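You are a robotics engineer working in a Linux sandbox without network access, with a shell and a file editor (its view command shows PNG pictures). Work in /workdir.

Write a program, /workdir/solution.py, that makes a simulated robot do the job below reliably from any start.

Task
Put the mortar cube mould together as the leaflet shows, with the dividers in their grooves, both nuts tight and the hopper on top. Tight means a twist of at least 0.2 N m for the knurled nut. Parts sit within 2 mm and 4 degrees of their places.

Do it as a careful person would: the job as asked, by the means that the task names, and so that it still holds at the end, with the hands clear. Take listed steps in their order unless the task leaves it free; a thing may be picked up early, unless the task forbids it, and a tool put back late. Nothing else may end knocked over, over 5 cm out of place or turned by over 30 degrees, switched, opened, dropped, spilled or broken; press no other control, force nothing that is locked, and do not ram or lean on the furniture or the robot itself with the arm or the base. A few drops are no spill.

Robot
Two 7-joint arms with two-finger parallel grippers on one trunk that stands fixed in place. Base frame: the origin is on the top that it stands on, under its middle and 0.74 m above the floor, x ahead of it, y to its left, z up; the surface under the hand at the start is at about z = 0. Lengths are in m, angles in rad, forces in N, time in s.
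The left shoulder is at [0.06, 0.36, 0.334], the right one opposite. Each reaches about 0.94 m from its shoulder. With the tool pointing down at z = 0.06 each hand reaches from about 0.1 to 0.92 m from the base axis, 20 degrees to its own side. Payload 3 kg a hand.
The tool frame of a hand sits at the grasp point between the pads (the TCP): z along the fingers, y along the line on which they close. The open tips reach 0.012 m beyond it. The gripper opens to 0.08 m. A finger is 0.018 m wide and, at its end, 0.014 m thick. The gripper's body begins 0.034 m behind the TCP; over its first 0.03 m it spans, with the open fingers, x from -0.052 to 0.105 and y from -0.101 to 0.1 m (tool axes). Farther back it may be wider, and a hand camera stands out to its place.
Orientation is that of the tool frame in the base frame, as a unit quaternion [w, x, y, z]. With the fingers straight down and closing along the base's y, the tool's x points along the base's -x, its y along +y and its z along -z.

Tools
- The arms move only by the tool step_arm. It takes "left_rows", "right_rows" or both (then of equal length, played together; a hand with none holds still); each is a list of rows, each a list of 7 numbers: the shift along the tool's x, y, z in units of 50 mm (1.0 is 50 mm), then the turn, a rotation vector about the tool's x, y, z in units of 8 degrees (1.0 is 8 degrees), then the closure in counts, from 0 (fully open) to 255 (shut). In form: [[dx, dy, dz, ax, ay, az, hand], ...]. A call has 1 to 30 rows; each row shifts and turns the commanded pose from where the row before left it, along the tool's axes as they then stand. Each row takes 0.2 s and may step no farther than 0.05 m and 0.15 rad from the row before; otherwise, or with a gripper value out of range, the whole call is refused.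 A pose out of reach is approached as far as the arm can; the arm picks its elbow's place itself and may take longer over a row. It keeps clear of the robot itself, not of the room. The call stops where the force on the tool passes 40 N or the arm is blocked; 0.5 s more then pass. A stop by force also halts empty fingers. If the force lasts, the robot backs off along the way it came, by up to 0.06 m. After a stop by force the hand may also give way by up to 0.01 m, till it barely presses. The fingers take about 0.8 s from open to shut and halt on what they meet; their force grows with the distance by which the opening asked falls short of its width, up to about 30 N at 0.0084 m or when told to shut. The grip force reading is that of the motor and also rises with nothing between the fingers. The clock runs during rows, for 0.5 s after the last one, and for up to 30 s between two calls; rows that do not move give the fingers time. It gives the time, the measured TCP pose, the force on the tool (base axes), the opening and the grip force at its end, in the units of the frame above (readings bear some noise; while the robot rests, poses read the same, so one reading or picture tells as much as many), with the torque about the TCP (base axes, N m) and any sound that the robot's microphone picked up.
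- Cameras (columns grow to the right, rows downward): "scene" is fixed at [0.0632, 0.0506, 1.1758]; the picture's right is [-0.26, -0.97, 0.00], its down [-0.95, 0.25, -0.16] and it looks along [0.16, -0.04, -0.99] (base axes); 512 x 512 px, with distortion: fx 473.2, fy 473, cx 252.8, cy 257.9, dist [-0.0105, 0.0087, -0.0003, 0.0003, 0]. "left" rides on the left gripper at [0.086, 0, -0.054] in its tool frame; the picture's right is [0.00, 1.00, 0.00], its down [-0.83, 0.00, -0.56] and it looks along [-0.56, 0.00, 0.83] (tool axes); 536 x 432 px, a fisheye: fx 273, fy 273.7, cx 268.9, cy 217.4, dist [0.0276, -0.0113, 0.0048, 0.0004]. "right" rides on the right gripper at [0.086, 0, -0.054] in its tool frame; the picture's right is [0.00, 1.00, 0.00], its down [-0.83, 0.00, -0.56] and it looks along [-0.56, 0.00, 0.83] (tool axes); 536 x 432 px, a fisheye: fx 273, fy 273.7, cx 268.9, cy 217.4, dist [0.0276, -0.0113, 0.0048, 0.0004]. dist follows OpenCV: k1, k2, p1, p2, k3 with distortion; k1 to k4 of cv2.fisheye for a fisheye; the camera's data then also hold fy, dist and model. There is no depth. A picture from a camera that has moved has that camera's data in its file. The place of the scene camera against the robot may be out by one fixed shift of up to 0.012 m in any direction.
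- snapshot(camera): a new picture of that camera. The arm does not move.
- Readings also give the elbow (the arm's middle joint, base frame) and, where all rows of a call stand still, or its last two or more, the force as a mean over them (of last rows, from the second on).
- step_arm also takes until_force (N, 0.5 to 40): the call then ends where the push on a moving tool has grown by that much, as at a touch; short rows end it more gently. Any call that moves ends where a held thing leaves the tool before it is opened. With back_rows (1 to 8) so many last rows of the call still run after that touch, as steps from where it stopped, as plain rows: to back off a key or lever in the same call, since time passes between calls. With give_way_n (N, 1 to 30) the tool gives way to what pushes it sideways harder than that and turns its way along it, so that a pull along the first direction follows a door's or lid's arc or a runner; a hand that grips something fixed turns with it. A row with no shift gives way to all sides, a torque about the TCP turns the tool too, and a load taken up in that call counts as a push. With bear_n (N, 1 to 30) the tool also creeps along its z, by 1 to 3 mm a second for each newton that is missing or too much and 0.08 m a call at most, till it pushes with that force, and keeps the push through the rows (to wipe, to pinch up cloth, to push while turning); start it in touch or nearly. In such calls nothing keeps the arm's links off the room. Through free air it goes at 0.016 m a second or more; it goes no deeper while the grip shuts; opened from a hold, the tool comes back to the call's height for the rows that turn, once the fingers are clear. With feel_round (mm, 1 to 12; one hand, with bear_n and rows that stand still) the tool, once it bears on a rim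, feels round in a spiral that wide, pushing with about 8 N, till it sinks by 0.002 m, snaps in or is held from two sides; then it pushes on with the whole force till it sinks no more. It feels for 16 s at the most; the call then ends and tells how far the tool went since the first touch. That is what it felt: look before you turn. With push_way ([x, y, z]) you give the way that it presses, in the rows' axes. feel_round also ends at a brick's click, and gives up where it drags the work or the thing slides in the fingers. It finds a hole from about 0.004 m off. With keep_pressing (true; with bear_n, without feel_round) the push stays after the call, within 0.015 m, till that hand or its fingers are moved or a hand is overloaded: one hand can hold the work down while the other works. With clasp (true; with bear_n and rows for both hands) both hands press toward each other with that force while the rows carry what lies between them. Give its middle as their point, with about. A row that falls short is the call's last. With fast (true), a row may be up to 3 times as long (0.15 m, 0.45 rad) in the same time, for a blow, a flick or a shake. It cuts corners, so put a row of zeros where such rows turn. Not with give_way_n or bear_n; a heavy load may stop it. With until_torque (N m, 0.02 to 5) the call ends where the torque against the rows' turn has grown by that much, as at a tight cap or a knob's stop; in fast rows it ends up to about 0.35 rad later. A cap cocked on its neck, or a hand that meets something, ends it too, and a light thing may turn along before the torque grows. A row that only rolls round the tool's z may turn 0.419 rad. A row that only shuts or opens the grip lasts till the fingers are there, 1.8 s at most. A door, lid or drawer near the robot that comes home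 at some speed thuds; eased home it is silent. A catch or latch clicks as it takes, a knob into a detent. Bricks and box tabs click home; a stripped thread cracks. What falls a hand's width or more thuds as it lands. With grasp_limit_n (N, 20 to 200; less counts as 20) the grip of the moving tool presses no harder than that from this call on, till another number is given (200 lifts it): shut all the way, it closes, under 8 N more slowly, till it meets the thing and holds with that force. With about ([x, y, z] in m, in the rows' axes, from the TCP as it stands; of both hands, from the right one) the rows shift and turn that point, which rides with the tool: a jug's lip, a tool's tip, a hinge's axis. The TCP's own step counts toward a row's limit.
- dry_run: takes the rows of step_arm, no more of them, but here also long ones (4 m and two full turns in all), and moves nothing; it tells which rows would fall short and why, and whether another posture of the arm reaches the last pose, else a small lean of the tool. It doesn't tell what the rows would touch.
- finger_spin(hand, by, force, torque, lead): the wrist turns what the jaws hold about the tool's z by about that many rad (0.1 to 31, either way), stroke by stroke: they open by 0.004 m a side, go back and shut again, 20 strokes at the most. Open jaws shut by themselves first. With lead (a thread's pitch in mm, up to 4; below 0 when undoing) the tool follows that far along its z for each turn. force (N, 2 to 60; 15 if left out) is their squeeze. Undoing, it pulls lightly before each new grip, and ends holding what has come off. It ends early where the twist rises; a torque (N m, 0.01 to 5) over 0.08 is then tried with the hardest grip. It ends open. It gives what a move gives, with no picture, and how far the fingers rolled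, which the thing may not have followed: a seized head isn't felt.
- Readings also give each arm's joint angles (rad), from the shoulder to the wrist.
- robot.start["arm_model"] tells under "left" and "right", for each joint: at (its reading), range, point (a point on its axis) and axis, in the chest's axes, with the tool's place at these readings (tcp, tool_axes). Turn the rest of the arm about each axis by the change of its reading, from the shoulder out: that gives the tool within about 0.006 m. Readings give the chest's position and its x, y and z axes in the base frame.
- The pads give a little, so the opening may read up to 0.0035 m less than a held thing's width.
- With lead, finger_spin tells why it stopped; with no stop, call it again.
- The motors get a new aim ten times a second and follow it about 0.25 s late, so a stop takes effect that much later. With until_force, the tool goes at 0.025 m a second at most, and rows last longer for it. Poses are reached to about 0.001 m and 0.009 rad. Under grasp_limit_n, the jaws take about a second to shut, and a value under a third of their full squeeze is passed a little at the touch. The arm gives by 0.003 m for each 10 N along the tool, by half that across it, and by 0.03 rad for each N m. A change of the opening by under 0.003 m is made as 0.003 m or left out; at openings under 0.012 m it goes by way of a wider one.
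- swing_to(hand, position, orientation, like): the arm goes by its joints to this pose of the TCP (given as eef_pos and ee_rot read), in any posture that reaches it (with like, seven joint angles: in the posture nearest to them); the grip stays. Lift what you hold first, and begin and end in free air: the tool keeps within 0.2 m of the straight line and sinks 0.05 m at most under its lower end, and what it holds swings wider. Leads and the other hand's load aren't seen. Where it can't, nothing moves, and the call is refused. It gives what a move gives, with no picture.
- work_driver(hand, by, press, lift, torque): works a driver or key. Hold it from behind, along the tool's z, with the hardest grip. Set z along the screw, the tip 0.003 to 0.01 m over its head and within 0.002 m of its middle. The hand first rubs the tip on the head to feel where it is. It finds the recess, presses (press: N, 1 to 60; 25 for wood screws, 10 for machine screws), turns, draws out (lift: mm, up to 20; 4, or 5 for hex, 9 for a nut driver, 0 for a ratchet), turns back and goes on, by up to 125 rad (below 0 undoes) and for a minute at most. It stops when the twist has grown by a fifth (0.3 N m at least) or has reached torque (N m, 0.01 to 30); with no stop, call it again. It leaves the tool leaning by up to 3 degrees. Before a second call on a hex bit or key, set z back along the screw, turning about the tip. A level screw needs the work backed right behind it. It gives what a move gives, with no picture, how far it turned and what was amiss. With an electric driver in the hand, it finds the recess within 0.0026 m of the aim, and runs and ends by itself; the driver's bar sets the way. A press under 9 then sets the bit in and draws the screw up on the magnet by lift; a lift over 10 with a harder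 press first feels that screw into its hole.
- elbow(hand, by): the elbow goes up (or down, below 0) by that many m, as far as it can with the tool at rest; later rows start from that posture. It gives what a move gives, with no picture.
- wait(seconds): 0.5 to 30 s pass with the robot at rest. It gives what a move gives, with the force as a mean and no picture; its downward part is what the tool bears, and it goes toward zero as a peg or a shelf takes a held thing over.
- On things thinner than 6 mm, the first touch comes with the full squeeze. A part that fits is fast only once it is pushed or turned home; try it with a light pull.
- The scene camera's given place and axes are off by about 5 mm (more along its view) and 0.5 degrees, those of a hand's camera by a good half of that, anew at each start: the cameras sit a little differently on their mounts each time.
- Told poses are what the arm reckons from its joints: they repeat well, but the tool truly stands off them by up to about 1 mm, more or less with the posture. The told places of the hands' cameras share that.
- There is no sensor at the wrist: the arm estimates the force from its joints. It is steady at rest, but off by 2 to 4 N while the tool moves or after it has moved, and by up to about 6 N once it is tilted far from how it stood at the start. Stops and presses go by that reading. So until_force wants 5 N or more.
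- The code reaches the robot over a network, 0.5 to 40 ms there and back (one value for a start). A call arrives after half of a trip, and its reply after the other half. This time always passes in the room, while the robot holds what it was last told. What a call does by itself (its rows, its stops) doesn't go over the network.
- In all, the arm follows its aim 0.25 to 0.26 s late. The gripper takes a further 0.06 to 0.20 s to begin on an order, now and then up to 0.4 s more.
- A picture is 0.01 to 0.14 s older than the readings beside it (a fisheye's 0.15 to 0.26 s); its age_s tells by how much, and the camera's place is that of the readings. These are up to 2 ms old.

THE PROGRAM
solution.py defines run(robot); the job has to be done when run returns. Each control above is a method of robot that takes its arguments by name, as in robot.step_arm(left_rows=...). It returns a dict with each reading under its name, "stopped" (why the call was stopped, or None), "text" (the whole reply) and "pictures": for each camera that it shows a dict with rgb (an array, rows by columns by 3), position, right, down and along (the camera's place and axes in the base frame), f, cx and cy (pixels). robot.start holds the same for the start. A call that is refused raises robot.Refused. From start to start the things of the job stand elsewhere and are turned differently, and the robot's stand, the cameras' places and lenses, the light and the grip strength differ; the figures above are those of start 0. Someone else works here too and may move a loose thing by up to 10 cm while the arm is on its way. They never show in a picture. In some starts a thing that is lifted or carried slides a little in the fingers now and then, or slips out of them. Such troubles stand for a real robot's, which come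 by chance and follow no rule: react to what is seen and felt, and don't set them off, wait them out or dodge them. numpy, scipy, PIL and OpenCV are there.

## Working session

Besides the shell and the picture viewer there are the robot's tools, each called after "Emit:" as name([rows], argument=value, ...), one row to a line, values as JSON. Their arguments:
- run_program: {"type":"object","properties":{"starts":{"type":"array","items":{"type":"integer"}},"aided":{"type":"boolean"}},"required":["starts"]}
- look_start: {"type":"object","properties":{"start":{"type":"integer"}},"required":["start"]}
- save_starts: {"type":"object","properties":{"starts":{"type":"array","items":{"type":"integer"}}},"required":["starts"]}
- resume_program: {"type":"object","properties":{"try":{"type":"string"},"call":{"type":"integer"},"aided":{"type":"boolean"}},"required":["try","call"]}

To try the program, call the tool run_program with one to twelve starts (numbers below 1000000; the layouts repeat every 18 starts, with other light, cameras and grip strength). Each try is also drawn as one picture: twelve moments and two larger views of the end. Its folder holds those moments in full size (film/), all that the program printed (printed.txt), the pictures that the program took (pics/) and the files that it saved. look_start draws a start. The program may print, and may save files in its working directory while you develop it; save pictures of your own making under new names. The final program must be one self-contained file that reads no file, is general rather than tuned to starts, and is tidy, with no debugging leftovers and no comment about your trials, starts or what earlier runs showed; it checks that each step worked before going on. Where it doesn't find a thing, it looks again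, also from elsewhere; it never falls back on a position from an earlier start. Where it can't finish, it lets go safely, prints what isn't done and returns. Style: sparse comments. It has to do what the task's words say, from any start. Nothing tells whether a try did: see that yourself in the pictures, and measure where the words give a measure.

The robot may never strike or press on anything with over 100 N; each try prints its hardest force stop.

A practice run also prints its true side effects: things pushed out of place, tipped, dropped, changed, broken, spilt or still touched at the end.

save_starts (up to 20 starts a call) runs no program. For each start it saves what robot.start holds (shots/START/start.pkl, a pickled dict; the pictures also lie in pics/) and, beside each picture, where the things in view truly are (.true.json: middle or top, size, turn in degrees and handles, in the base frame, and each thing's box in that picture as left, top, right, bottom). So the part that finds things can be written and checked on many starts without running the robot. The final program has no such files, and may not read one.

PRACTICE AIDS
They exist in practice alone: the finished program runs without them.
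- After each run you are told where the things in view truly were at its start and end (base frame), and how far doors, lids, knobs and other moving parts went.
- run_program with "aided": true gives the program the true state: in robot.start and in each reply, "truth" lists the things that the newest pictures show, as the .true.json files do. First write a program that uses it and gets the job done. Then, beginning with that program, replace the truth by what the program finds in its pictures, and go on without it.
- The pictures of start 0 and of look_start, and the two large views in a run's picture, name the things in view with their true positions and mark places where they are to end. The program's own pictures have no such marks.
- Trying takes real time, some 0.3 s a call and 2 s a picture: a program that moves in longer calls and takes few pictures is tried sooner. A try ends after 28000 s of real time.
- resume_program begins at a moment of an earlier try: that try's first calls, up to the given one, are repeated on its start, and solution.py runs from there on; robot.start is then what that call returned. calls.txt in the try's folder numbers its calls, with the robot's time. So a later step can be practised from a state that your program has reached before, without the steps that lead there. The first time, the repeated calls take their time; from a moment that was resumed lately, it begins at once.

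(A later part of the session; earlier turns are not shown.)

```bash
cd /workdir
for r in 36 37 45 47 49 53; do echo == $r; grep -n "40 N\|force on the tool passed\|passed" runs/016_start$r/log.txt | cut -c1-330; done; echo; grep -h "## label" runs/016*/log.txt | cut -c1-60
```

```text
== 36
160:c124 173s step_arm l n=3 until_force=12 p=[305.6 15.1 47.6] F=[1.3 0.0 -3.3] Tz=0.22 w=0.0141 | stops so far: 1, the hardest at 40 N / stopped in row 3 (left hand): the force on the tool passed its limit at 40 N (the readings are from after the stop); the commanded pose is now the measured one
161:c125 174s step_arm l n=1  p=[305.7 14.8 47.6] F=[0.5 1.3 -1.7] Tz=0.25 w=0.0352 | stops so far: 1, the hardest at 40 N
162:c126 175s step_arm l n=2  p=[304.8 15.0 94.9] F=[1.4 -3.3 -2.3] Tz=0.04 w=0.0352 | stops so far: 1, the hardest at 40 N
163:c127 176s wait l n=0 seconds=0.5 p=[305.0 15.0 94.6] F=[1.1 -3.4 -2.1] Tz=0.04 w=0.0352 | stops so far: 1, the hardest at 40 N
168:c129 181s swing_to l n=0  p=[287.0 -50.1 111.4] F=[1.8 -0.5 -3.2] Tz=-0.01 w=0.0352 J=[0.81 0.21 0.24 2.45 -0.03 0.56 -0.37] dq=0.02 | stops so far: 1, the hardest at 40 N
169:c130 184s swing_to l n=0  p=[188.4 -242.1 120.4] F=[0.6 -0.6 -2.5] Tz=0.06 w=0.0352 J=[0.66 0.77 0.67 1.73 0.04 1.07 1.03] dq=0.00 | stops so far: 1, the hardest at 40 N
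170:c131 185s wait l n=0 seconds=0.5 p=[188.4 -242.0 120.4] F=[0.2 -0.6 -2.5] Tz=0.05 w=0.0352 | stops so far: 1, the hardest at 40 N
173:c133 188s step_arm l n=2 until_force=9 p=[189.8 -242.6 62.2] F=[0.7 -2.7 1.1] Tz=-0.11 w=0.0352 | stops so far: 1, the hardest at 40 N
174:c134 189s wait l n=0 seconds=0.5 p=[189.8 -242.7 62.5] F=[0.6 -2.6 1.1] Tz=-0.09 w=0.0352 | stops so far: 1, the hardest at 40 N
177:c136 191s step_arm l n=1 until_force=9 p=[190.1 -242.3 35.3] F=[0.4 -3.9 1.4] Tz=-0.32 w=0.0352 | stops so far: 1, the hardest at 40 N
178:c137 192s wait l n=0 seconds=0.5 p=[190.1 -242.2 35.4] F=[0.2 -3.5 1.4] Tz=-0.29 w=0.0352 | stops so far: 1, the hardest at 40 N
181:c139 193s step_arm l n=1  p=[190.1 -242.2 35.4] F=[0.3 -2.9 1.6] Tz=-0.34 w=0.0141 | stops so far: 1, the hardest at 40 N
182:c140 194s wait l n=0 seconds=0.5 p=[190.1 -242.2 35.4] F=[0.4 -3.1 1.7] Tz=-0.37 w=0.0141 | stops so far: 1, the hardest at 40 N
185:c142 195s step_arm l n=3  p=[189.3 -241.6 120.2] F=[1.6 -2.1 -4.1] Tz=-0.15 w=0.0141 | stops so far: 1, the hardest at 40 N
186:c143 198s swing_to l n=0  p=[406.4 -13.6 238.2] F=[-2.0 -1.3 -5.2] Tz=-0.04 w=0.0141 J=[0.47 0.12 0.34 2.15 0.02 1.09 -0.44] dq=0.07 | stops so far: 1, the hardest at 40 N
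187:c144 201s swing_to l n=0  p=[411.0 -246.7 201.5] F=[0.1 -0.7 -5.2] Tz=0.17 w=0.0141 J=[0.71 0.54 0.37 1.75 -0.19 0.69 -2.18] dq=0.01 | stops so far: 1, the hardest at 40 N
188:c145 204s swing_to l n=0  p=[320.2 -416.1 95.4] F=[2.0 0.4 -4.2] Tz=0.21 w=0.0141 J=[0.86 1.06 0.47 1.35 -0.42 0.30 -3.33] dq=0.05 | stops so far: 1, the hardest at 40 N
189:c146 205s wait l n=0 seconds=0.5 p=[320.2 -416.0 95.4] F=[2.2 0.5 -4.4] Tz=0.18 w=0.0141 | stops so far: 1, the hardest at 40 N
192:c148 207s step_arm l n=4 until_force=9 p=[320.6 -416.0 55.9] F=[0.9 1.6 -2.5] Tz=0.3 w=0.0141 | stops so far: 1, the hardest at 40 N
193:c149 208s wait l n=0 seconds=0.5 p=[320.6 -416.0 56.0] F=[0.9 1.5 -2.4] Tz=0.29 w=0.0137 | stops so far: 1, the hardest at 40 N
196:c151 210s step_arm l n=3 until_force=9 p=[320.4 -416.2 35.5] F=[0.7 1.7 -1.0] Tz=0.3 w=0.0141 | stops so far: 1, the hardest at 40 N / stopped in row 3 (left hand): touch
197:c152 211s step_arm l n=1  p=[320.4 -416.3 35.5] F=[1.2 1.3 0.6] Tz=0.21 w=0.0348 | stops so far: 1, the hardest at 40 N
198:c153 212s step_arm l n=2  p=[320.6 -415.7 93.8] F=[0.1 2.9 -2.5] Tz=0.33 w=0.0348 | stops so far: 1, the hardest at 40 N
199:c154 213s wait l n=0 seconds=0.5 p=[320.7 -416.0 94.2] F=[0.0 2.2 -2.4] Tz=0.33 w=0.0348 | stops so far: 1, the hardest at 40 N
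203:c156 215s swing_to l n=0  p=[324.9 -421.7 216.6] F=[0.9 -0.7 -1.8] Tz=0.19 w=0.0348 J=[0.78 0.90 0.60 1.37 -0.43 0.48 -3.31] dq=0.03 | stops so far: 1, the hardest at 40 N
204:c157 218s swing_to l n=0  p=[674.3 151.8 455.8] F=[0.7 -0.3 -0.8] Tz=0.0 w=0.0348 J=[0.10 0.14 0.28 1.64 -0.21 1.16 -1.96] dq=0.02 | stops so far: 1, the hardest at 40 N
205:c158 220s swing_to l n=0  p=[328.2 544.0 617.5] F=[2.4 -1.1 -1.3] Tz=0.06 w=0.0348 J=[-0.58 -0.60 -0.01 1.90 -0.01 1.84 -0.59] dq=0.02 | stops so far: 1, the hardest at 40 N
206:c159 222s swing_to r n=0  p=[435.2 -516.8 350.0] F=[-0.8 -2.0 2.7] Tz=-0.05 w=0.0348 J=[-0.70 -0.43 0.22 2.45 0.28 1.18 -1.54] dq=0.02 | stops so far: 1, the hardest at 40 N
207:c160 224s swing_to r n=0  p=[319.4 -479.6 118.1] F=[-0.9 -1.2 1.2] Tz=0.2 w=0.0348 J=[-0.74 -0.26 0.35 3.01 0.53 0.51 -2.46] dq=0.06 | stops so far: 1, the hardest at 40 N
208:c161 225s wait r n=0 seconds=0.5 p=[319.8 -479.7 118.3] F=[-1.0 -1.2 1.2] Tz=0.21 w=0.0348 | stops so far: 1, the hardest at 40 N
211:c163 228s step_arm r n=2 until_force=9 p=[319.5 -480.0 60.5] F=[-0.9 -1.9 1.8] Tz=0.1 w=0.0348 | stops so far: 1, the hardest at 40 N
212:c164 229s wait r n=0 seconds=0.5 p=[319.4 -479.9 60.5] F=[-0.9 -1.8 1.8] Tz=0.1 w=0.0348 | stops so far: 1, the hardest at 40 N
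215:c166 231s step_arm r n=1 until_force=9 p=[319.2 -480.0 32.5] F=[2.2 -1.4 1.0] Tz=0.21 w=0.0348 | stops so far: 1, the hardest at 40 N
216:c167 232s wait r n=0 seconds=0.5 p=[319.2 -480.0 32.7] F=[2.2 -1.3 0.9] Tz=0.21 w=0.0348 | stops so far: 1, the hardest at 40 N
219:c169 233s step_arm r n=1  p=[319.1 -480.0 32.7] F=[2.3 -2.0 1.0] Tz=0.14 w=0.0141 | stops so far: 1, the hardest at 40 N
220:c170 234s wait r n=0 seconds=0.5 p=[319.0 -480.0 32.7] F=[1.0 -1.0 1.3] Tz=0.16 w=0.0141 | stops so far: 1, the hardest at 40 N
223:c172 236s step_arm r n=3  p=[318.8 -480.4 118.1] F=[0.4 -1.0 -2.5] Tz=0.03 w=0.0141 | stops so far: 1, the hardest at 40 N
224:c173 239s swing_to r n=0  p=[412.7 2.2 96.5] F=[0.0 -2.5 -3.1] Tz=0.02 w=0.0141 J=[0.49 0.30 0.29 2.46 0.11 0.26 -0.79] dq=0.02 | stops so far: 1, the hardest at 40 N
225:c174 240s wait r n=0 seconds=0.5 p=[412.6 2.0 96.3] F=[0.2 -2.5 -3.0] Tz=0.02 w=0.0141 | stops so far: 1, the hardest at 40 N
230:c176 242s step_arm r n=1 until_force=9 p=[412.2 2.1 70.0] F=[-0.7 -1.5 -1.0] Tz=0.19 w=0.0141 | stops so far: 1, the hardest at 40 N
231:c177 243s wait r n=0 seconds=0.5 p=[412.1 1.8 69.6] F=[-1.1 -1.2 -1.4] Tz=0.08 w=0.0141 | stops so far: 1, the hardest at 40 N
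236:c179 244s step_arm r n=1 until_force=9 p=[413.0 1.9 63.3] F=[-0.5 -1.6 -0.7] Tz=0.1 w=0.0141 | stops so far: 1, the hardest at 40 N
237:c180 244s wait r n=0 seconds=0.5 p=[412.7 2.0 63.5] F=[-0.1 -1.7 -0.8] Tz=0.08 w=0.0141 | stops so far: 1, the hardest at 40 N
242:c182 246s step_arm r n=4 until_force=7 p=[412.2 1.7 56.2] F=[-1.0 -2.6 -2.1] Tz=0.13 w=0.0141 | stops so far: 1, the hardest at 40 N
243:c183 247s step_arm r n=3 until_force=12 p=[412.5 2.1 47.5] F=[-1.1 -2.0 -3.0] Tz=0.21 w=0.0141 | stops so far: 1, the hardest at 40 N / stopped in row 3 (right hand): touch
244:c184 248s step_arm r n=1  p=[412.5 2.1 47.5] F=[-1.2 -2.2 0.3] Tz=0.25 w=0.0352 | stops so far: 1, the hardest at 40 N
245:c185 249s step_arm r n=2  p=[412.1 1.8 96.2] F=[1.2 -0.5 0.9] Tz=-0.07 w=0.0352 | stops so far: 1, the hardest at 40 N
246:c186 250s wait r n=0 seconds=0.5 p=[412.2 1.9 96.2] F=[1.2 -0.5 1.0] Tz=-0.07 w=0.0352 | stops so far: 1, the hardest at 40 N
251:c188 255s swing_to r n=0  p=[572.5 -309.4 359.8] F=[0.9 -1.3 -0.4] Tz=0.01 w=0.0352 J=[-0.05 -0.15 0.13 2.19 0.05 1.04 -0.69] dq=0.02 | stops so far: 1, the hardest at 40 N
252:c189 257s swing_to r n=0  p=[328.7 -543.7 617.2] F=[0.6 -2.1 0.3] Tz=0.07 w=0.0352 J=[-0.57 -0.60 -0.02 1.90 -0.01 1.84 -0.59] dq=0.03 | stops so far: 1, the hardest at 40 N
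253:c190 260s swing_to l n=0  p=[526.4 417.1 371.7] F=[-0.6 -0.8 -0.4] Tz=0.07 w=0.0348 J=[-0.11 -0.27 -0.01 2.26 -0.01 1.15 -0.18] dq=0.00 | stops so far: 1, the hardest at 40 N
254:c191 261s swing_to l n=0  p=[469.3 210.0 127.1] F=[0.3 -0.5 -1.7] Tz=0.06 w=0.0348 J=[0.26 0.07 0.09 2.62 -0.02 0.45 0.24] dq=0.10 | stops so far: 1, the hardest at 40 N
255:c192 262s step_arm l n=1  p=[469.3 210.2 126.7] F=[0.7 -1.4 -1.7] Tz=0.1 w=0.0189 | stops so far: 1, the hardest at 40 N
256:c193 263s wait l n=0 seconds=0.5 p=[469.3 210.2 126.8] F=[0.6 -1.4 -1.8] Tz=0.08 w=0.0189 | stops so far: 1, the hardest at 40 N
259:c195 266s step_arm l n=3 until_force=9 p=[470.9 210.1 65.3] F=[1.1 -0.9 0.2] Tz=0.21 w=0.0189 | stops so far: 1, the hardest at 40 N
260:c196 268s wait l n=0 seconds=0.5 p=[470.7 210.1 65.2] F=[1.3 -1.3 0.3] Tz=0.22 w=0.0189 | stops so far: 1, the hardest at 40 N
263:c198 270s step_arm l n=1 until_force=9 p=[470.0 210.2 41.9] F=[0.6 -3.7 1.0] Tz=0.09 w=0.0189 | stops so far: 1, the hardest at 40 N
264:c199 271s wait l n=0 seconds=0.5 p=[470.0 210.3 41.9] F=[0.8 -3.5 0.9] Tz=0.08 w=0.0189 | stops so far: 1, the hardest at 40 N
267:c201 272s step_arm l n=1  p=[470.0 210.2 41.9] F=[0.9 -3.4 1.1] Tz=0.08 w=0.0078 | stops so far: 1, the hardest at 40 N
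268:c202 273s wait l n=0 seconds=0.5 p=[470.0 210.2 41.9] F=[0.8 -3.7 1.1] Tz=0.08 w=0.0078 | stops so far: 1, the hardest at 40 N
271:c204 274s step_arm l n=3  p=[469.2 210.5 126.5] F=[0.1 -0.8 -3.0] Tz=0.01 w=0.0078 | stops so far: 1, the hardest at 40 N
272:c205 277s swing_to l n=0  p=[322.8 -60.6 126.1] F=[-1.8 -0.6 -1.2] Tz=0.07 w=0.0078 J=[0.98 0.21 0.03 2.42 -0.01 0.52 0.89] dq=0.04 | stops so far: 1, the hardest at 40 N
273:c206 278s wait l n=0 seconds=0.5 p=[323.0 -59.6 125.6] F=[-1.8 -0.1 -0.6] Tz=0.04 w=0.0078 | stops so far: 1, the hardest at 40 N
278:c208 280s step_arm l n=1 until_force=9 p=[322.7 -59.5 101.0] F=[1.2 2.0 -2.4] Tz=-0.01 w=0.0078 | stops so far: 1, the hardest at 40 N
279:c209 281s wait l n=0 seconds=0.5 p=[322.7 -59.4 100.9] F=[1.4 1.7 -2.1] Tz=0.0 w=0.0078 | stops so far: 1, the hardest at 40 N
284:c211 282s step_arm l n=1 until_force=9 p=[322.8 -59.8 93.8] F=[0.3 -0.6 -0.4] Tz=0.03 w=0.0078 | stops so far: 1, the hardest at 40 N
285:c212 283s wait l n=0 seconds=0.5 p=[322.6 -59.7 93.0] F=[1.0 -0.2 -0.8] Tz=0.08 w=0.0078 | stops so far: 1, the hardest at 40 N
290:c214 285s step_arm l n=4 until_force=7 p=[322.6 -59.5 86.4] F=[2.2 -1.0 -2.6] Tz=0.21 w=0.0078 | stops so far: 1, the hardest at 40 N
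291:c215 287s step_arm l n=8 until_force=12 p=[322.5 -59.7 50.9] F=[0.8 -0.8 -0.2] Tz=0.15 w=0.0078 | stops so far: 1, the hardest at 40 N / stopped in row 8 (left hand): touch
292:c216 288s step_arm l n=1  p=[322.5 -59.7 50.8] F=[0.7 -0.7 0.0] Tz=0.14 w=0.0289 | stops so far: 1, the hardest at 40 N
293:c217 289s step_arm l n=3  p=[322.4 -60.2 126.3] F=[2.3 -1.6 -3.3] Tz=-0.07 w=0.0289 | stops so far: 1, the hardest at 40 N
294:c218 290s wait l n=0 seconds=0.5 p=[322.4 -60.0 126.1] F=[2.5 -1.9 -3.7] Tz=-0.05 w=0.0289 | stops so far: 1, the hardest at 40 N
299:c220 295s swing_to l n=0  p=[475.1 247.7 127.2] F=[-0.9 -0.7 -1.8] Tz=-0.06 w=0.0289 J=[0.38 0.06 -0.12 2.63 0.01 0.45 0.12] dq=0.12 | stops so far: 1, the hardest at 40 N
300:c221 296s step_arm l n=1  p=[475.1 247.5 127.2] F=[-1.1 -0.7 -1.4] Tz=-0.04 w=0.0189 | stops so far: 1, the hardest at 40 N
301:c222 297s wait l n=0 seconds=0.5 p=[475.1 247.5 127.1] F=[-1.1 -0.8 -1.6] Tz=-0.04 w=0.0189 | stops so far: 1, the hardest at 40 N
304:c224 300s step_arm l n=3 until_force=9 p=[475.4 247.4 65.4] F=[1.3 -3.4 0.2] Tz=0.25 w=0.0189 | stops so far: 1, the hardest at 40 N
305:c225 302s wait l n=0 seconds=0.5 p=[475.2 247.5 65.1] F=[1.4 -2.9 0.7] Tz=0.24 w=0.0189 | stops so far: 1, the hardest at 40 N
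308:c227 303s step_arm l n=1 until_force=9 p=[475.1 248.0 42.0] F=[1.9 -2.9 1.4] Tz=0.18 w=0.0189 | stops so far: 1, the hardest at 40 N
309:c228 304s wait l n=0 seconds=0.5 p=[475.0 248.0 42.1] F=[2.0 -2.9 1.3] Tz=0.16 w=0.0189 | stops so far: 1, the hardest at 40 N
312:c230 305s step_arm l n=1  p=[474.9 248.0 42.1] F=[1.5 -2.6 1.2] Tz=0.18 w=0.0078 | stops so far: 1, the hardest at 40 N
313:c231 306s wait l n=0 seconds=0.5 p=[475.0 248.0 42.1] F=[1.7 -2.8 1.2] Tz=0.17 w=0.0078 | stops so far: 1, the hardest at 40 N
316:c233 308s step_arm l n=3  p=[474.9 247.9 127.4] F=[0.3 -1.1 -3.0] Tz=-0.11 w=0.0078 | stops so far: 1, the hardest at 40 N
317:c234 310s swing_to l n=0  p=[329.8 -12.5 125.8] F=[-0.6 -1.0 0.4] Tz=0.08 w=0.0078 J=[0.92 0.13 0.02 2.54 -0.01 0.47 0.83] dq=0.03 | stops so far: 1, the hardest at 40 N
318:c235 311s wait l n=0 seconds=0.5 p=[329.8 -11.1 126.2] F=[0.1 -1.0 -1.4] Tz=0.02 w=0.0078 | stops so far: 1, the hardest at 40 N
323:c237 314s step_arm l n=1 until_force=9 p=[329.0 -12.2 100.8] F=[1.2 -2.3 -2.3] Tz=0.06 w=0.0078 | stops so far: 1, the hardest at 40 N
324:c238 315s wait l n=0 seconds=0.5 p=[329.0 -12.1 100.8] F=[1.0 -2.2 -2.3] Tz=0.04 w=0.0078 | stops so far: 1, the hardest at 40 N
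329:c240 316s step_arm l n=1 until_force=9 p=[327.7 -12.2 94.1] F=[1.2 -1.8 -0.2] Tz=0.02 w=0.0078 | stops so far: 1, the hardest at 40 N
330:c241 317s wait l n=0 seconds=0.5 p=[327.9 -12.2 94.3] F=[1.2 -1.7 -0.3] Tz=0.03 w=0.0078 | stops so far: 1, the hardest at 40 N
335:c243 318s step_arm l n=4 until_force=7 p=[328.8 -12.3 87.5] F=[0.0 0.3 0.3] Tz=0.18 w=0.0078 | stops so far: 1, the hardest at 40 N
336:c244 320s step_arm l n=8 until_force=12 p=[328.6 -12.6 50.9] F=[2.3 -0.9 4.4] Tz=0.1 w=0.0078 | stops so far: 1, the hardest at 40 N
337:c245 322s step_arm l n=1  p=[328.5 -12.6 50.8] F=[1.5 -1.9 -1.2] Tz=0.08 w=0.0289 | stops so far: 1, the hardest at 40 N
338:c246 324s step_arm l n=3  p=[328.4 -11.8 125.6] F=[1.1 -2.4 -2.1] Tz=0.16 w=0.0289 | stops so far: 1, the hardest at 40 N
339:c247 325s wait l n=0 seconds=0.5 p=[328.3 -12.0 125.7] F=[1.4 -1.8 -2.0] Tz=0.19 w=0.0289 | stops so far: 1, the hardest at 40 N
344:c249 329s swing_to l n=0  p=[302.1 -192.1 127.2] F=[1.3 0.4 -1.7] Tz=0.0 w=0.0289 J=[1.14 0.45 0.02 2.02 -0.01 0.68 1.04] dq=0.02 | stops so far: 1, the hardest at 40 N
345:c250 330s step_arm l n=1  p=[302.1 -192.0 127.1] F=[1.0 0.7 -1.0] Tz=-0.03 w=0.0189 | stops so far: 1, the hardest at 40 N
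346:c251 331s wait l n=0 seconds=0.5 p=[302.1 -192.0 127.1] F=[1.0 0.9 -1.0] Tz=-0.04 w=0.0189 | stops so far: 1, the hardest at 40 N
349:c253 334s step_arm l n=3 until_force=9 p=[302.2 -191.3 64.8] F=[-0.3 0.9 0.4] Tz=0.23 w=0.0189 | stops so far: 1, the hardest at 40 N
350:c254 335s wait l n=0 seconds=0.5 p=[302.1 -191.2 64.9] F=[-0.2 0.7 0.4] Tz=0.22 w=0.0189 | stops so far: 1, the hardest at 40 N
353:c256 336s step_arm l n=1 until_force=9 p=[302.6 -192.2 41.6] F=[1.0 -1.0 0.7] Tz=0.26 w=0.0189 | stops so far: 1, the hardest at 40 N
354:c257 337s wait l n=0 seconds=0.5 p=[302.5 -192.2 41.9] F=[1.2 -1.1 0.4] Tz=0.24 w=0.0189 | stops so far: 1, the hardest at 40 N
357:c259 338s step_arm l n=1  p=[302.6 -192.2 41.9] F=[1.1 -1.1 0.5] Tz=0.26 w=0.0078 | stops so far: 1, the hardest at 40 N
358:c260 339s wait l n=0 seconds=0.5 p=[302.6 -192.2 41.9] F=[0.9 -1.1 0.7] Tz=0.26 w=0.0078 | stops so far: 1, the hardest at 40 N
361:c262 341s step_arm l n=3  p=[302.9 -191.5 126.1] F=[0.9 0.7 -3.8] Tz=-0.04 w=0.0078 | stops so far: 1, the hardest at 40 N
362:c263 343s swing_to l n=0  p=[328.3 -118.3 156.4] F=[2.0 -1.5 -0.3] Tz=-0.01 w=0.0078 J=[0.99 0.26 0.07 2.22 -0.03 0.66 -0.10] dq=0.04 | stops so far: 1, the hardest at 40 N
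363:c264 347s swing_to l n=0  p=[335.9 35.4 126.3] F=[-0.2 -2.9 0.3] Tz=-0.11 w=0.0078 J=[0.79 0.05 0.08 2.64 -0.02 0.45 -2.38] dq=0.07 | stops so far: 1, the hardest at 40 N
< truncated lines 108-1725 >
...40 N
1780:c1197 1526s step_arm r n=2  p=[441.7 -233.0 138.4] F=[0.3 1.5 -4.3] Tz=0.01 w=0.0032 | stops so far: 2, the hardest at 40 N
1782:c1198 1528s swing_to r n=0  p=[520.1 -527.4 86.9] F=[0.7 -0.1 -2.2] Tz=0.07 w=0.0032 J=[-0.45 0.34 0.11 2.32 -0.15 0.65 -3.35] dq=0.02 | stops so far: 2, the hardest at 40 N
1783:c1199 1529s wait r n=0 seconds=0.5 p=[520.0 -527.3 86.7] F=[0.4 -0.4 -2.3] Tz=0.07 w=0.0032 | stops so far: 2, the hardest at 40 N
1786:c1201 1532s step_arm r n=4 until_force=9 p=[520.1 -528.8 46.3] F=[2.0 0.8 -2.1] Tz=0.13 w=0.0032 | stops so far: 2, the hardest at 40 N
1787:c1202 1533s wait r n=0 seconds=0.5 p=[520.1 -528.7 46.3] F=[1.9 0.9 -2.1] Tz=0.12 w=0.0032 | stops so far: 2, the hardest at 40 N
1790:c1204 1535s step_arm r n=3 until_force=9 p=[519.9 -528.6 26.2] F=[0.4 1.0 -1.3] Tz=0.14 w=0.0032 | stops so far: 2, the hardest at 40 N / stopped in row 3 (right hand): touch
1791:c1205 1536s step_arm r n=1  p=[520.0 -528.6 26.2] F=[0.4 1.0 -0.5] Tz=0.11 w=0.0241 | stops so far: 2, the hardest at 40 N
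1792:c1206 1537s step_arm r n=2  p=[519.6 -528.1 85.4] F=[0.8 0.2 -0.6] Tz=-0.02 w=0.0241 | stops so far: 2, the hardest at 40 N
1793:c1207 1538s wait r n=0 seconds=0.5 p=[519.6 -528.0 85.6] F=[1.7 0.4 -0.4] Tz=0.01 w=0.0241 | stops so far: 2, the hardest at 40 N
1797:c1209 1539s swing_to r n=0  p=[519.5 -529.1 112.6] F=[0.8 -0.1 -2.5] Tz=-0.07 w=0.0241 J=[-0.48 0.28 0.13 2.31 -0.14 0.72 -3.37] dq=0.00 | stops so far: 2, the hardest at 40 N
1798:c1210 1540s wait r n=0 seconds=0.5 p=[519.8 -529.1 112.6] F=[0.8 -0.2 -2.3] Tz=-0.08 w=0.0241 | stops so far: 2, the hardest at 40 N
1801:c1212 1543s step_arm r n=2 until_force=9 p=[519.7 -528.9 59.5] F=[1.2 0.1 0.3] Tz=0.05 w=0.0241 | stops so far: 2, the hardest at 40 N
1802:c1213 1544s wait r n=0 seconds=0.5 p=[519.7 -528.9 59.7] F=[1.1 0.2 0.3] Tz=0.05 w=0.0241 | stops so far: 2, the hardest at 40 N
1805:c1215 1546s step_arm r n=2 until_force=9 p=[519.4 -529.2 27.3] F=[0.8 -0.9 0.0] Tz=-0.01 w=0.0241 | stops so far: 2, the hardest at 40 N
1806:c1216 1547s wait r n=0 seconds=0.5 p=[519.4 -529.1 27.5] F=[1.0 -0.6 -0.1] Tz=0.0 w=0.0241 | stops so far: 2, the hardest at 40 N
1809:c1218 1548s step_arm r n=1  p=[519.4 -529.2 27.5] F=[0.5 -0.4 2.2] Tz=-0.11 w=0.0032 | stops so far: 2, the hardest at 40 N
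1810:c1219 1549s wait r n=0 seconds=0.5 p=[519.4 -529.1 27.5] F=[0.6 -1.5 -0.1] Tz=-0.08 w=0.0032 | stops so far: 2, the hardest at 40 N
1813:c1221 1550s step_arm r n=3  p=[519.4 -528.5 113.2] F=[0.1 1.1 -2.5] Tz=-0.07 w=0.0032 | stops so far: 2, the hardest at 40 N
1814:c1222 1555s swing_to r n=0  p=[508.6 -258.8 175.5] F=[1.6 -0.3 -3.2] Tz=0.13 w=0.0032 J=[0.01 -0.01 0.23 2.56 -0.22 0.55 -0.65] dq=0.34 | stops so far: 2, the hardest at 40 N
1815:c1223 1557s swing_to r n=0  p=[438.1 -135.7 137.8] F=[1.4 -0.3 -1.7] Tz=0.09 w=0.0032 J=[0.65 0.03 -0.13 2.69 -0.29 0.28 0.75] dq=0.12 | stops so far: 2, the hardest at 40 N
1816:c1224 1558s wait r n=0 seconds=0.5 p=[438.0 -136.0 138.7] F=[1.5 0.2 -1.5] Tz=0.16 w=0.0032 | stops so far: 2, the hardest at 40 N
1821:c1226 1560s step_arm r n=1 until_force=9 p=[438.3 -136.1 113.3] F=[1.6 -1.1 -4.1] Tz=0.15 w=0.0032 | stops so far: 2, the hardest at 40 N
1822:c1227 1561s wait r n=0 seconds=0.5 p=[438.5 -136.6 113.1] F=[1.3 -0.9 -3.0] Tz=0.2 w=0.0032 | stops so far: 2, the hardest at 40 N
1827:c1229 1562s step_arm r n=1 until_force=9 p=[438.6 -136.4 106.6] F=[0.5 0.4 -3.3] Tz=0.12 w=0.0032 | stops so far: 2, the hardest at 40 N
1828:c1230 1563s wait r n=0 seconds=0.5 p=[438.5 -136.4 106.6] F=[0.6 0.6 -3.3] Tz=0.12 w=0.0032 | stops so far: 2, the hardest at 40 N
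1833:c1232 1564s step_arm r n=4 until_force=7 p=[438.8 -136.1 99.1] F=[-0.2 0.2 -2.2] Tz=0.23 w=0.0032 | stops so far: 2, the hardest at 40 N
1834:c1233 1566s step_arm r n=6 until_force=12 p=[440.9 -134.8 83.0] F=[1.9 2.3 -0.1] Tz=0.48 w=0.0035 | stops so far: 2, the hardest at 40 N / stopped in row 6 (right hand): touch
1835:c1234 1568s step_arm r n=1  p=[437.7 -137.2 103.7] F=[1.2 -1.0 -3.5] Tz=0.28 w=0.0032 | stops so far: 2, the hardest at 40 N
1836:c1235 1569s wait r n=0 seconds=0.5 p=[437.6 -137.1 104.0] F=[1.7 -2.1 -3.0] Tz=0.2 w=0.0032 | stops so far: 2, the hardest at 40 N
1841:c1237 1571s step_arm r n=4 until_force=7 p=[437.0 -137.6 96.9] F=[0.9 0.0 -1.2] Tz=0.21 w=0.0032 | stops so far: 2, the hardest at 40 N
1842:c1238 1572s step_arm r n=6 until_force=12 p=[438.5 -136.7 86.8] F=[1.2 -0.3 2.5] Tz=0.15 w=0.0035 | stops so far: 2, the hardest at 40 N / stopped in row 6 (right hand): touch
1843:c1239 1573s step_arm r n=1  p=[437.0 -136.7 103.0] F=[2.8 0.4 -4.6] Tz=0.07 w=0.0032 | stops so far: 2, the hardest at 40 N
1844:c1240 1574s wait r n=0 seconds=0.5 p=[437.0 -136.9 102.9] F=[2.9 0.2 -4.5] Tz=0.07 w=0.0032 | stops so far: 2, the hardest at 40 N
1849:c1242 1575s step_arm r n=3 until_force=7 p=[438.4 -136.5 98.4] F=[1.8 0.2 -2.9] Tz=0.03 w=0.0032 | stops so far: 2, the hardest at 40 N
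1850:c1243 1577s step_arm r n=6 until_force=12 p=[440.1 -135.2 84.5] F=[2.1 2.8 3.0] Tz=0.2 w=0.0032 | stops so far: 2, the hardest at 40 N / stopped in row 6 (right hand): touch
1851:c1244 1579s step_arm r n=1  p=[436.9 -136.7 103.7] F=[0.8 -1.3 -3.1] Tz=0.29 w=0.0032 | stops so far: 2, the hardest at 40 N
1852:c1245 1580s wait r n=0 seconds=0.5 p=[436.9 -136.8 103.7] F=[1.0 -0.6 -3.2] Tz=0.25 w=0.0032 | stops so far: 2, the hardest at 40 N
1857:c1247 1581s step_arm r n=4 until_force=7 p=[437.4 -136.6 100.1] F=[1.4 0.1 -2.9] Tz=0.1 w=0.0032 | stops so far: 2, the hardest at 40 N / stopped in row 4 (right hand): touch
1858:c1248 1583s step_arm r n=6 until_force=12 p=[437.5 -136.2 93.3] F=[0.7 -1.1 -2.1] Tz=0.07 w=0.0032 | stops so far: 2, the hardest at 40 N / stopped in row 4 (right hand): touch
1859:c1249 1583s step_arm r n=1  p=[438.2 -136.2 106.6] F=[1.0 0.4 -4.8] Tz=0.03 w=0.0032 | stops so far: 2, the hardest at 40 N
1860:c1250 1584s wait r n=0 seconds=0.5 p=[438.6 -135.9 106.2] F=[1.7 1.5 -3.7] Tz=0.04 w=0.0032 | stops so far: 2, the hardest at 40 N
1865:c1252 1586s step_arm r n=4 until_force=7 p=[438.3 -137.1 100.0] F=[-0.6 0.1 -3.5] Tz=0.16 w=0.0032 | stops so far: 2, the hardest at 40 N
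1866:c1253 1588s step_arm r n=6 until_force=12 p=[441.3 -136.0 85.8] F=[-1.1 1.7 4.6] Tz=0.07 w=0.0035 | stops so far: 2, the hardest at 40 N / stopped in row 6 (right hand): touch
1867:c1254 1589s step_arm r n=1  p=[437.1 -137.9 103.3] F=[3.8 -0.2 -4.5] Tz=0.11 w=0.0032 | stops so far: 2, the hardest at 40 N
1868:c1255 1590s wait r n=0 seconds=0.5 p=[437.0 -137.9 103.3] F=[3.4 0.1 -4.5] Tz=0.07 w=0.0032 | stops so far: 2, the hardest at 40 N
1873:c1257 1591s step_arm r n=3 until_force=7 p=[437.1 -136.5 99.4] F=[3.0 0.2 -2.4] Tz=0.23 w=0.0032 | stops so far: 2, the hardest at 40 N
1874:c1258 1593s step_arm r n=6 until_force=12 p=[438.8 -135.2 81.1] F=[-0.7 0.5 3.8] Tz=-0.02 w=0.0038 | stops so far: 2, the hardest at 40 N / stopped in row 6 (right hand): touch
1875:c1259 1594s step_arm r n=1  p=[437.3 -138.6 102.6] F=[3.3 1.8 -3.9] Tz=0.16 w=0.0032 | stops so far: 2, the hardest at 40 N
1877:c1260 1595s step_arm r n=2  p=[437.0 -139.4 135.2] F=[1.8 -1.3 -2.8] Tz=-0.01 w=0.0032 | stops so far: 2, the hardest at 40 N
1879:c1261 1597s swing_to r n=0  p=[520.9 -432.2 87.5] F=[0.2 0.3 -4.0] Tz=0.03 w=0.0032 J=[-0.27 0.24 0.12 2.61 0.14 0.11 -0.30] dq=0.02 | stops so far: 2, the hardest at 40 N
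1880:c1262 1598s wait r n=0 seconds=0.5 p=[520.9 -431.9 87.8] F=[0.4 -0.3 -3.7] Tz=0.01 w=0.0032 | stops so far: 2, the hardest at 40 N
1883:c1264 1600s step_arm r n=5 until_force=9 p=[520.4 -432.2 47.2] F=[-0.2 -2.5 -2.3] Tz=0.16 w=0.0032 | stops so far: 2, the hardest at 40 N
1884:c1265 1602s wait r n=0 seconds=0.5 p=[520.2 -432.1 47.4] F=[-0.3 -2.6 -2.3] Tz=0.16 w=0.0032 | stops so far: 2, the hardest at 40 N
1887:c1267 1603s step_arm r n=3 until_force=9 p=[521.2 -431.9 26.6] F=[0.2 -1.0 -1.4] Tz=0.19 w=0.0032 | stops so far: 2, the hardest at 40 N / stopped in row 3 (right hand): touch
1888:c1268 1604s step_arm r n=1  p=[521.3 -431.8 26.5] F=[0.5 -1.1 -1.3] Tz=0.16 w=0.0241 | stops so far: 2, the hardest at 40 N
1889:c1269 1605s step_arm r n=3  p=[520.5 -432.1 87.3] F=[0.1 0.5 -3.3] Tz=0.16 w=0.0241 | stops so far: 2, the hardest at 40 N
1890:c1270 1606s wait r n=0 seconds=0.5 p=[520.8 -432.1 87.1] F=[-0.1 0.5 -3.2] Tz=0.16 w=0.0241 | stops so far: 2, the hardest at 40 N
1894:c1272 1612s swing_to r n=0  p=[520.4 -431.8 112.4] F=[1.1 -0.9 -1.2] Tz=0.12 w=0.0241 J=[-0.45 0.17 0.27 2.62 -0.06 0.18 -3.27] dq=0.05 | stops so far: 2, the hardest at 40 N
1895:c1273 1613s wait r n=0 seconds=0.5 p=[520.3 -431.7 112.4] F=[1.4 -1.0 -1.2] Tz=0.12 w=0.0241 | stops so far: 2, the hardest at 40 N
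1898:c1275 1616s step_arm r n=2 until_force=9 p=[520.4 -432.3 59.6] F=[0.5 -0.2 -1.3] Tz=0.22 w=0.0241 | stops so far: 2, the hardest at 40 N
1899:c1276 1617s wait r n=0 seconds=0.5 p=[520.4 -432.3 59.8] F=[0.3 -0.2 -1.2] Tz=0.23 w=0.0241 | stops so far: 2, the hardest at 40 N
1902:c1278 1619s step_arm r n=2 until_force=9 p=[520.0 -432.6 28.0] F=[1.4 -0.6 -1.9] Tz=0.21 w=0.0241 | stops so far: 2, the hardest at 40 N
1903:c1279 1620s wait r n=0 seconds=0.5 p=[520.0 -432.7 27.9] F=[1.3 -0.4 -1.9] Tz=0.21 w=0.0241 | stops so far: 2, the hardest at 40 N
1906:c1281 1621s step_arm r n=1  p=[520.0 -432.8 27.9] F=[1.5 -0.1 -2.0] Tz=0.21 w=0.0032 | stops so far: 2, the hardest at 40 N
1907:c1282 1622s wait r n=0 seconds=0.5 p=[520.0 -432.8 27.9] F=[1.2 -0.4 -2.5] Tz=0.21 w=0.0032 | stops so far: 2, the hardest at 40 N
1910:c1284 1623s step_arm r n=3  p=[519.5 -432.6 113.0] F=[1.7 -0.2 -2.8] Tz=0.06 w=0.0032 | stops so far: 2, the hardest at 40 N
1911:c1285 1628s swing_to r n=0  p=[442.9 -232.3 138.4] F=[1.3 -0.9 -4.0] Tz=-0.15 w=0.0032 J=[0.17 0.02 0.14 2.60 0.07 0.70 0.21] dq=0.12 | stops so far: 2, the hardest at 40 N
1912:c1286 1629s wait r n=0 seconds=0.5 p=[442.9 -232.4 138.3] F=[1.3 -1.0 -4.2] Tz=-0.15 w=0.0032 | stops so far: 2, the hardest at 40 N
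1917:c1288 1631s step_arm r n=1 until_force=9 p=[442.9 -232.6 113.5] F=[1.3 -1.3 -1.1] Tz=0.17 w=0.0032 | stops so far: 2, the hardest at 40 N
1918:c1289 1632s wait r n=0 seconds=0.5 p=[442.8 -232.7 113.9] F=[1.2 -1.2 -1.1] Tz=0.18 w=0.0032 | stops so far: 2, the hardest at 40 N
1923:c1291 1633s step_arm r n=1 until_force=9 p=[443.0 -232.7 107.3] F=[1.7 0.0 -0.8] Tz=0.15 w=0.0032 | stops so far: 2, the hardest at 40 N
1924:c1292 1634s wait r n=0 seconds=0.5 p=[442.9 -232.7 107.4] F=[1.7 0.0 -0.7] Tz=0.14 w=0.0032 | stops so far: 2, the hardest at 40 N
1929:c1294 1635s step_arm r n=4 until_force=7 p=[442.5 -233.1 100.6] F=[0.5 -0.2 -3.0] Tz=0.3 w=0.0032 | stops so far: 2, the hardest at 40 N
1930:c1295 1636s step_arm r n=6 until_force=12 p=[443.6 -232.9 92.8] F=[1.0 0.8 -0.9] Tz=-0.04 w=0.0032 | stops so far: 2, the hardest at 40 N / stopped in row 4 (right hand): touch
1931:c1296 1637s step_arm r n=1  p=[442.0 -233.0 106.6] F=[1.3 -0.8 -3.7] Tz=-0.06 w=0.0032 | stops so far: 2, the hardest at 40 N
1932:c1297 1638s wait r n=0 seconds=0.5 p=[442.2 -232.9 106.5] F=[1.4 -0.7 -3.7] Tz=-0.06 w=0.0032 | stops so far: 2, the hardest at 40 N
1937:c1299 1640s step_arm r n=4 until_force=7 p=[441.8 -232.9 99.7] F=[1.4 0.9 -1.9] Tz=0.13 w=0.0032 | stops so far: 2, the hardest at 40 N
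1938:c1300 1641s step_arm r n=6 until_force=12 p=[442.9 -233.2 92.1] F=[1.6 -0.3 -1.8] Tz=-0.03 w=0.0032 | stops so far: 2, the hardest at 40 N / stopped in row 4 (right hand): touch
1939:c1301 1642s step_arm r n=1  p=[442.0 -232.1 106.7] F=[0.4 0.6 -3.8] Tz=-0.23 w=0.0032 | stops so far: 2, the hardest at 40 N
1940:c1302 1643s wait r n=0 seconds=0.5 p=[442.2 -232.1 106.7] F=[0.3 0.6 -3.7] Tz=-0.23 w=0.0032 | stops so far: 2, the hardest at 40 N
1945:c1304 1644s step_arm r n=4 until_force=7 p=[441.6 -232.4 100.4] F=[0.4 -1.0 -1.8] Tz=0.06 w=0.0032 | stops so far: 2, the hardest at 40 N
1946:c1305 1645s step_arm r n=6 until_force=12 p=[442.7 -232.4 92.1] F=[0.7 -1.0 -2.8] Tz=0.04 w=0.0032 | stops so far: 2, the hardest at 40 N / stopped in row 4 (right hand): touch
1947:c1306 1646s step_arm r n=1  p=[441.9 -232.6 106.6] F=[1.1 0.7 -3.9] Tz=-0.01 w=0.0032 | stops so far: 2, the hardest at 40 N
1948:c1307 1647s wait r n=0 seconds=0.5 p=[442.0 -232.5 106.5] F=[1.1 0.8 -4.0] Tz=-0.01 w=0.0032 | stops so far: 2, the hardest at 40 N
1953:c1309 1648s step_arm r n=4 until_force=7 p=[441.7 -233.0 99.8] F=[2.5 0.6 -2.3] Tz=0.06 w=0.0032 | stops so far: 2, the hardest at 40 N
1954:c1310 1650s step_arm r n=6 until_force=12 p=[442.5 -233.1 92.2] F=[1.6 0.3 -2.1] Tz=0.09 w=0.0032 | stops so far: 2, the hardest at 40 N / stopped in row 4 (right hand): touch
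1955:c1311 1650s step_arm r n=1  p=[442.0 -232.9 106.4] F=[0.7 1.4 -3.3] Tz=-0.04 w=0.0032 | stops so far: 2, the hardest at 40 N
1956:c1312 1651s wait r n=0 seconds=0.5 p=[442.7 -232.8 106.7] F=[0.5 1.0 -3.0] Tz=0.06 w=0.0032 | stops so far: 2, the hardest at 40 N
1961:c1314 1653s step_arm r n=4 until_force=7 p=[442.5 -232.5 99.3] F=[0.7 0.1 -1.8] Tz=0.25 w=0.0032 | stops so far: 2, the hardest at 40 N
1962:c1315 1654s step_arm r n=6 until_force=12 p=[442.9 -232.6 91.7] F=[2.7 2.0 -2.8] Tz=-0.01 w=0.0032 | stops so far: 2, the hardest at 40 N / stopped in row 4 (right hand): touch
1963:c1316 1655s step_arm r n=1  p=[442.3 -232.8 106.4] F=[2.2 0.8 -3.7] Tz=-0.15 w=0.0032 | stops so far: 2, the hardest at 40 N
1964:c1317 1656s wait r n=0 seconds=0.5 p=[442.5 -232.8 106.2] F=[2.0 0.8 -3.5] Tz=-0.16 w=0.0032 | stops so far: 2, the hardest at 40 N
1969:c1319 1657s step_arm r n=4 until_force=7 p=[442.0 -232.9 98.2] F=[-0.8 0.4 -1.7] Tz=0.09 w=0.0032 | stops so far: 2, the hardest at 40 N
1970:c1320 1658s step_arm r n=6 until_force=12 p=[443.0 -233.2 91.5] F=[0.4 0.4 -1.3] Tz=-0.01 w=0.0032 | stops so far: 2, the hardest at 40 N / stopped in row 3 (right hand): touch
1971:c1321 1659s step_arm r n=1  p=[442.4 -232.3 106.2] F=[1.7 0.8 -3.0] Tz=-0.05 w=0.0032 | stops so far: 2, the hardest at 40 N
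== 53
851:c591 771s step_arm l n=1  p=[385.8 -58.8 77.5] F=[-1.4 -1.1 1.7] Tz=-0.01 w=0.0 | stops so far: 1, the hardest at 44 N / stopped in row 1 (left hand): the force on the tool passed its limit at 44 N (the readings are from after the stop); the commanded pose is now the measured one

## label None 1.8623099 base yaw 83 grooves [[38.0, -1.0], [
## label None 1.0687121 base yaw 95 grooves [[0.0, 91.0], [7
## label None 1.0189906 base yaw 73 grooves [[90.0, 0.0], [4
## label None 0.812751 base yaw 150 grooves [[0.0, 55.0], [6
## label None 2.1216357 base yaw -100 grooves [[1.0, 102.0],
## label None 1.0514002 base yaw 114 grooves [[60.0, -0.0], 
## label None 1.0733957 base yaw -1 grooves [[84.0, 73.0], [
## label None 7.821277 base yaw -94 grooves [[77.0, 102.0], 
## label None 6.1981688 base yaw -97 grooves [[79.0, 1.0], [
## label None 4.0876994 base yaw -86 grooves [[1.0, 79.0], [
## label None 5.103752 base yaw -178 grooves [[2.0, 69.0], [
## label None 6.7744265 base yaw -79 grooves [[75.0, -0.0], 
```

```bash
cd /workdir && L=runs/016_start53/log.txt; n=$(grep -n "## seated nut" $L | head -1 | cut -d: -f1); tail -n +$n $L | grep -v "^snap\|seconds=0.5" | sed 's/step_arm//; s/stopped in row/STOP/' | cut -c1-210 | head -60
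```

```text
## seated nut  [0.0 -0.2 0.1] [0.0 0.1 0.0] [0.80 266.83]
c534 646s swing_to l n=0  p=[390.4 -64.1 130.9] F=[0.8 -2.1 0.3] Tz=0.05 w=0.0477 J=[0.92 0.29 -0.01 2.27 0.01 0.58 1.09] dq=0.01
c535 647s  l n=1  p=[391.0 -64.3 131.4] F=[0.5 -1.4 0.8] Tz=-0.01 w=0.0416
# sight [0.85 4473.12] [409.7 -160.6 0.1][-0.0 -0.1 -79.1] seat off [0.0 0.0 0.0][0.0 0.0 0.0]
# level 71.1 [0.72 258.28]
c538 650s  l n=2 until_force=9 p=[390.6 -64.5 86.5] F=[-1.0 0.3 3.3] Tz=0.07 w=0.0416
# sight [0.87 4682.59] [409.5 -160.4 0.1][-0.0 -0.0 -79.2] seat off [0.0 0.0 0.0][0.0 0.0 0.0]
# level 71.1 [0.72 328.92]
c541 652s  l n=3  p=[390.6 -64.5 86.6] F=[-0.9 0.4 3.5] Tz=0.06 w=0.0416
c542 654s  l n=1  p=[390.7 -64.8 86.6] F=[-0.5 -0.8 3.6] Tz=0.03 w=0.0256
c543 660s  l n=28 until_torque=0.8 p=[391.1 -64.9 86.0] F=[0.1 0.0 4.7] Tz=0.16 w=0.0256
c544 661s  l n=3  p=[391.1 -64.9 86.0] F=[-1.7 2.1 4.9] Tz=0.09 w=0.0256
c545 662s  l n=1  p=[391.0 -65.0 84.8] F=[-0.8 0.2 2.3] Tz=0.07 w=0.0416
# stroke 3.9 twist 0.02
# sight [0.75 4118.51] [409.3 -160.8 0.0][-0.2 0.1 -79.0] seat off [0.0 0.0 0.0][0.0 0.0 0.0]
# level 70.6 [0.72 330.53]
c548 668s  l n=23  p=[390.5 -64.2 84.9] F=[-0.7 -1.4 0.9] Tz=-0.01 w=0.0416
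c549 670s  l n=1  p=[390.5 -64.3 84.9] F=[-1.1 -1.7 0.9] Tz=0.02 w=0.0262
c550 676s  l n=28 until_torque=0.8 p=[390.9 -65.2 84.1] F=[-2.3 -1.9 3.2] Tz=0.02 w=0.0262
c551 677s  l n=3  p=[390.9 -65.1 84.1] F=[-1.0 -2.2 3.7] Tz=0.06 w=0.0262
c552 678s  l n=1  p=[391.0 -64.4 83.9] F=[1.0 0.0 0.4] Tz=0.04 w=0.0424
# stroke 3.9 twist 0.02
# sight [0.74 4140.85] [409.0 -160.8 0.1][-0.1 0.3 -78.9] seat off [0.0 0.0 0.0][0.0 0.0 0.0]
# level 69.9 [0.61 332.56]
c555 685s  l n=29  p=[390.7 -64.4 84.0] F=[0.8 -2.2 3.6] Tz=0.17 w=0.0424
c556 686s  l n=1  p=[390.8 -64.4 83.9] F=[1.2 -1.9 3.7] Tz=0.18 w=0.0258
c557 693s  l n=28 until_torque=0.8 p=[390.7 -65.1 83.2] F=[-0.9 -0.6 3.5] Tz=0.01 w=0.0258
c558 694s  l n=3  p=[390.7 -65.1 83.2] F=[-2.2 -0.4 4.5] Tz=-0.04 w=0.0258
c559 695s  l n=1  p=[390.7 -65.1 82.0] F=[-2.2 -1.5 1.3] Tz=-0.02 w=0.0418
# stroke 3.9 twist -0.02
# sight [0.73 4183.55] [408.8 -160.5 0.1][-0.1 0.3 -78.9] seat off [0.0 0.0 0.0][0.0 0.0 0.0]
# level 69.4 [0.58 332.37]
c562 702s  l n=29  p=[391.0 -64.8 82.2] F=[-0.2 -1.3 -1.3] Tz=0.11 w=0.0418
c563 704s  l n=1  p=[390.9 -64.9 82.3] F=[-1.0 -2.0 -1.3] Tz=0.13 w=0.0262
c564 710s  l n=28 until_torque=0.8 p=[390.8 -64.6 81.7] F=[1.0 -0.7 4.1] Tz=0.01 w=0.0262
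c565 711s  l n=3  p=[390.8 -64.6 81.7] F=[0.4 0.4 4.2] Tz=0.07 w=0.0262
c566 712s  l n=1  p=[390.6 -64.5 80.4] F=[0.2 -0.4 1.9] Tz=0.16 w=0.0424
# stroke 3.9 twist -0.09
# sight [0.73 4147.79] [409.0 -160.7 0.1][-0.2 0.4 -78.9] seat off [0.0 0.0 0.0][0.0 0.0 0.0]
# level 68.7 [0.66 334.78]
c569 719s  l n=29  p=[390.5 -64.5 80.5] F=[-0.9 0.3 0.5] Tz=0.15 w=0.0424
c570 721s  l n=1  p=[390.5 -64.5 80.4] F=[-1.1 0.3 0.5] Tz=0.13 w=0.026
c571 727s  l n=28 until_torque=0.8 p=[390.9 -65.0 79.9] F=[-2.1 0.0 2.3] Tz=-0.11 w=0.026
c572 728s  l n=3  p=[390.9 -65.0 79.9] F=[-2.5 0.6 4.5] Tz=-0.06 w=0.026
c573 729s  l n=1  p=[390.6 -64.7 79.3] F=[-2.4 -0.6 1.4] Tz=-0.09 w=0.042
# stroke 3.9 twist 0.03
# sight [0.77 4147.29] [409.0 -160.6 -0.1][-0.2 0.4 -78.9] seat off [0.0 0.0 0.0][0.0 0.0 0.0]
# level 67.8 [0.60 334.40]
c576 737s  l n=29  p=[390.8 -64.8 79.5] F=[-0.4 0.0 0.7] Tz=0.1 w=0.042
c577 738s  l n=1  p=[390.9 -64.7 79.5] F=[-0.1 0.5 0.8] Tz=0.08 w=0.026
c578 744s  l n=28 until_torque=0.8 p=[390.6 -64.4 78.8] F=[-1.6 0.8 2.1] Tz=0.14 w=0.026
c579 745s  l n=3  p=[390.6 -64.4 78.8] F=[0.3 0.7 4.0] Tz=0.11 w=0.026
c580 746s  l n=1  p=[390.9 -64.5 77.8] F=[0.6 -0.3 1.3] Tz=0.15 w=0.0422
# stroke 3.9 twist -0.04
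# sight [0.73 4082.83] [409.0 -160.8 0.1][-0.2 0.3 -78.9] seat off [0.0 0.0 0.0][0.0 0.0 0.0]
# level 67.4 [0.64 335.36]
c583 753s  l n=29  p=[390.7 -64.9 78.2] F=[1.6 -0.7 1.0] Tz=0.06 w=0.0422
c584 754s  l n=1  p=[390.8 -64.5 78.1] F=[1.4 -1.6 0.7] Tz=0.05 w=0.027
c585 761s  l n=28 until_torque=0.8 p=[390.9 -64.9 77.5] F=[2.4 1.1 4.0] Tz=0.1 w=0.027
c586 762s  l n=3  p=[390.9 -64.9 77.5] F=[2.9 -0.4 3.8] Tz=0.17 w=0.027
```

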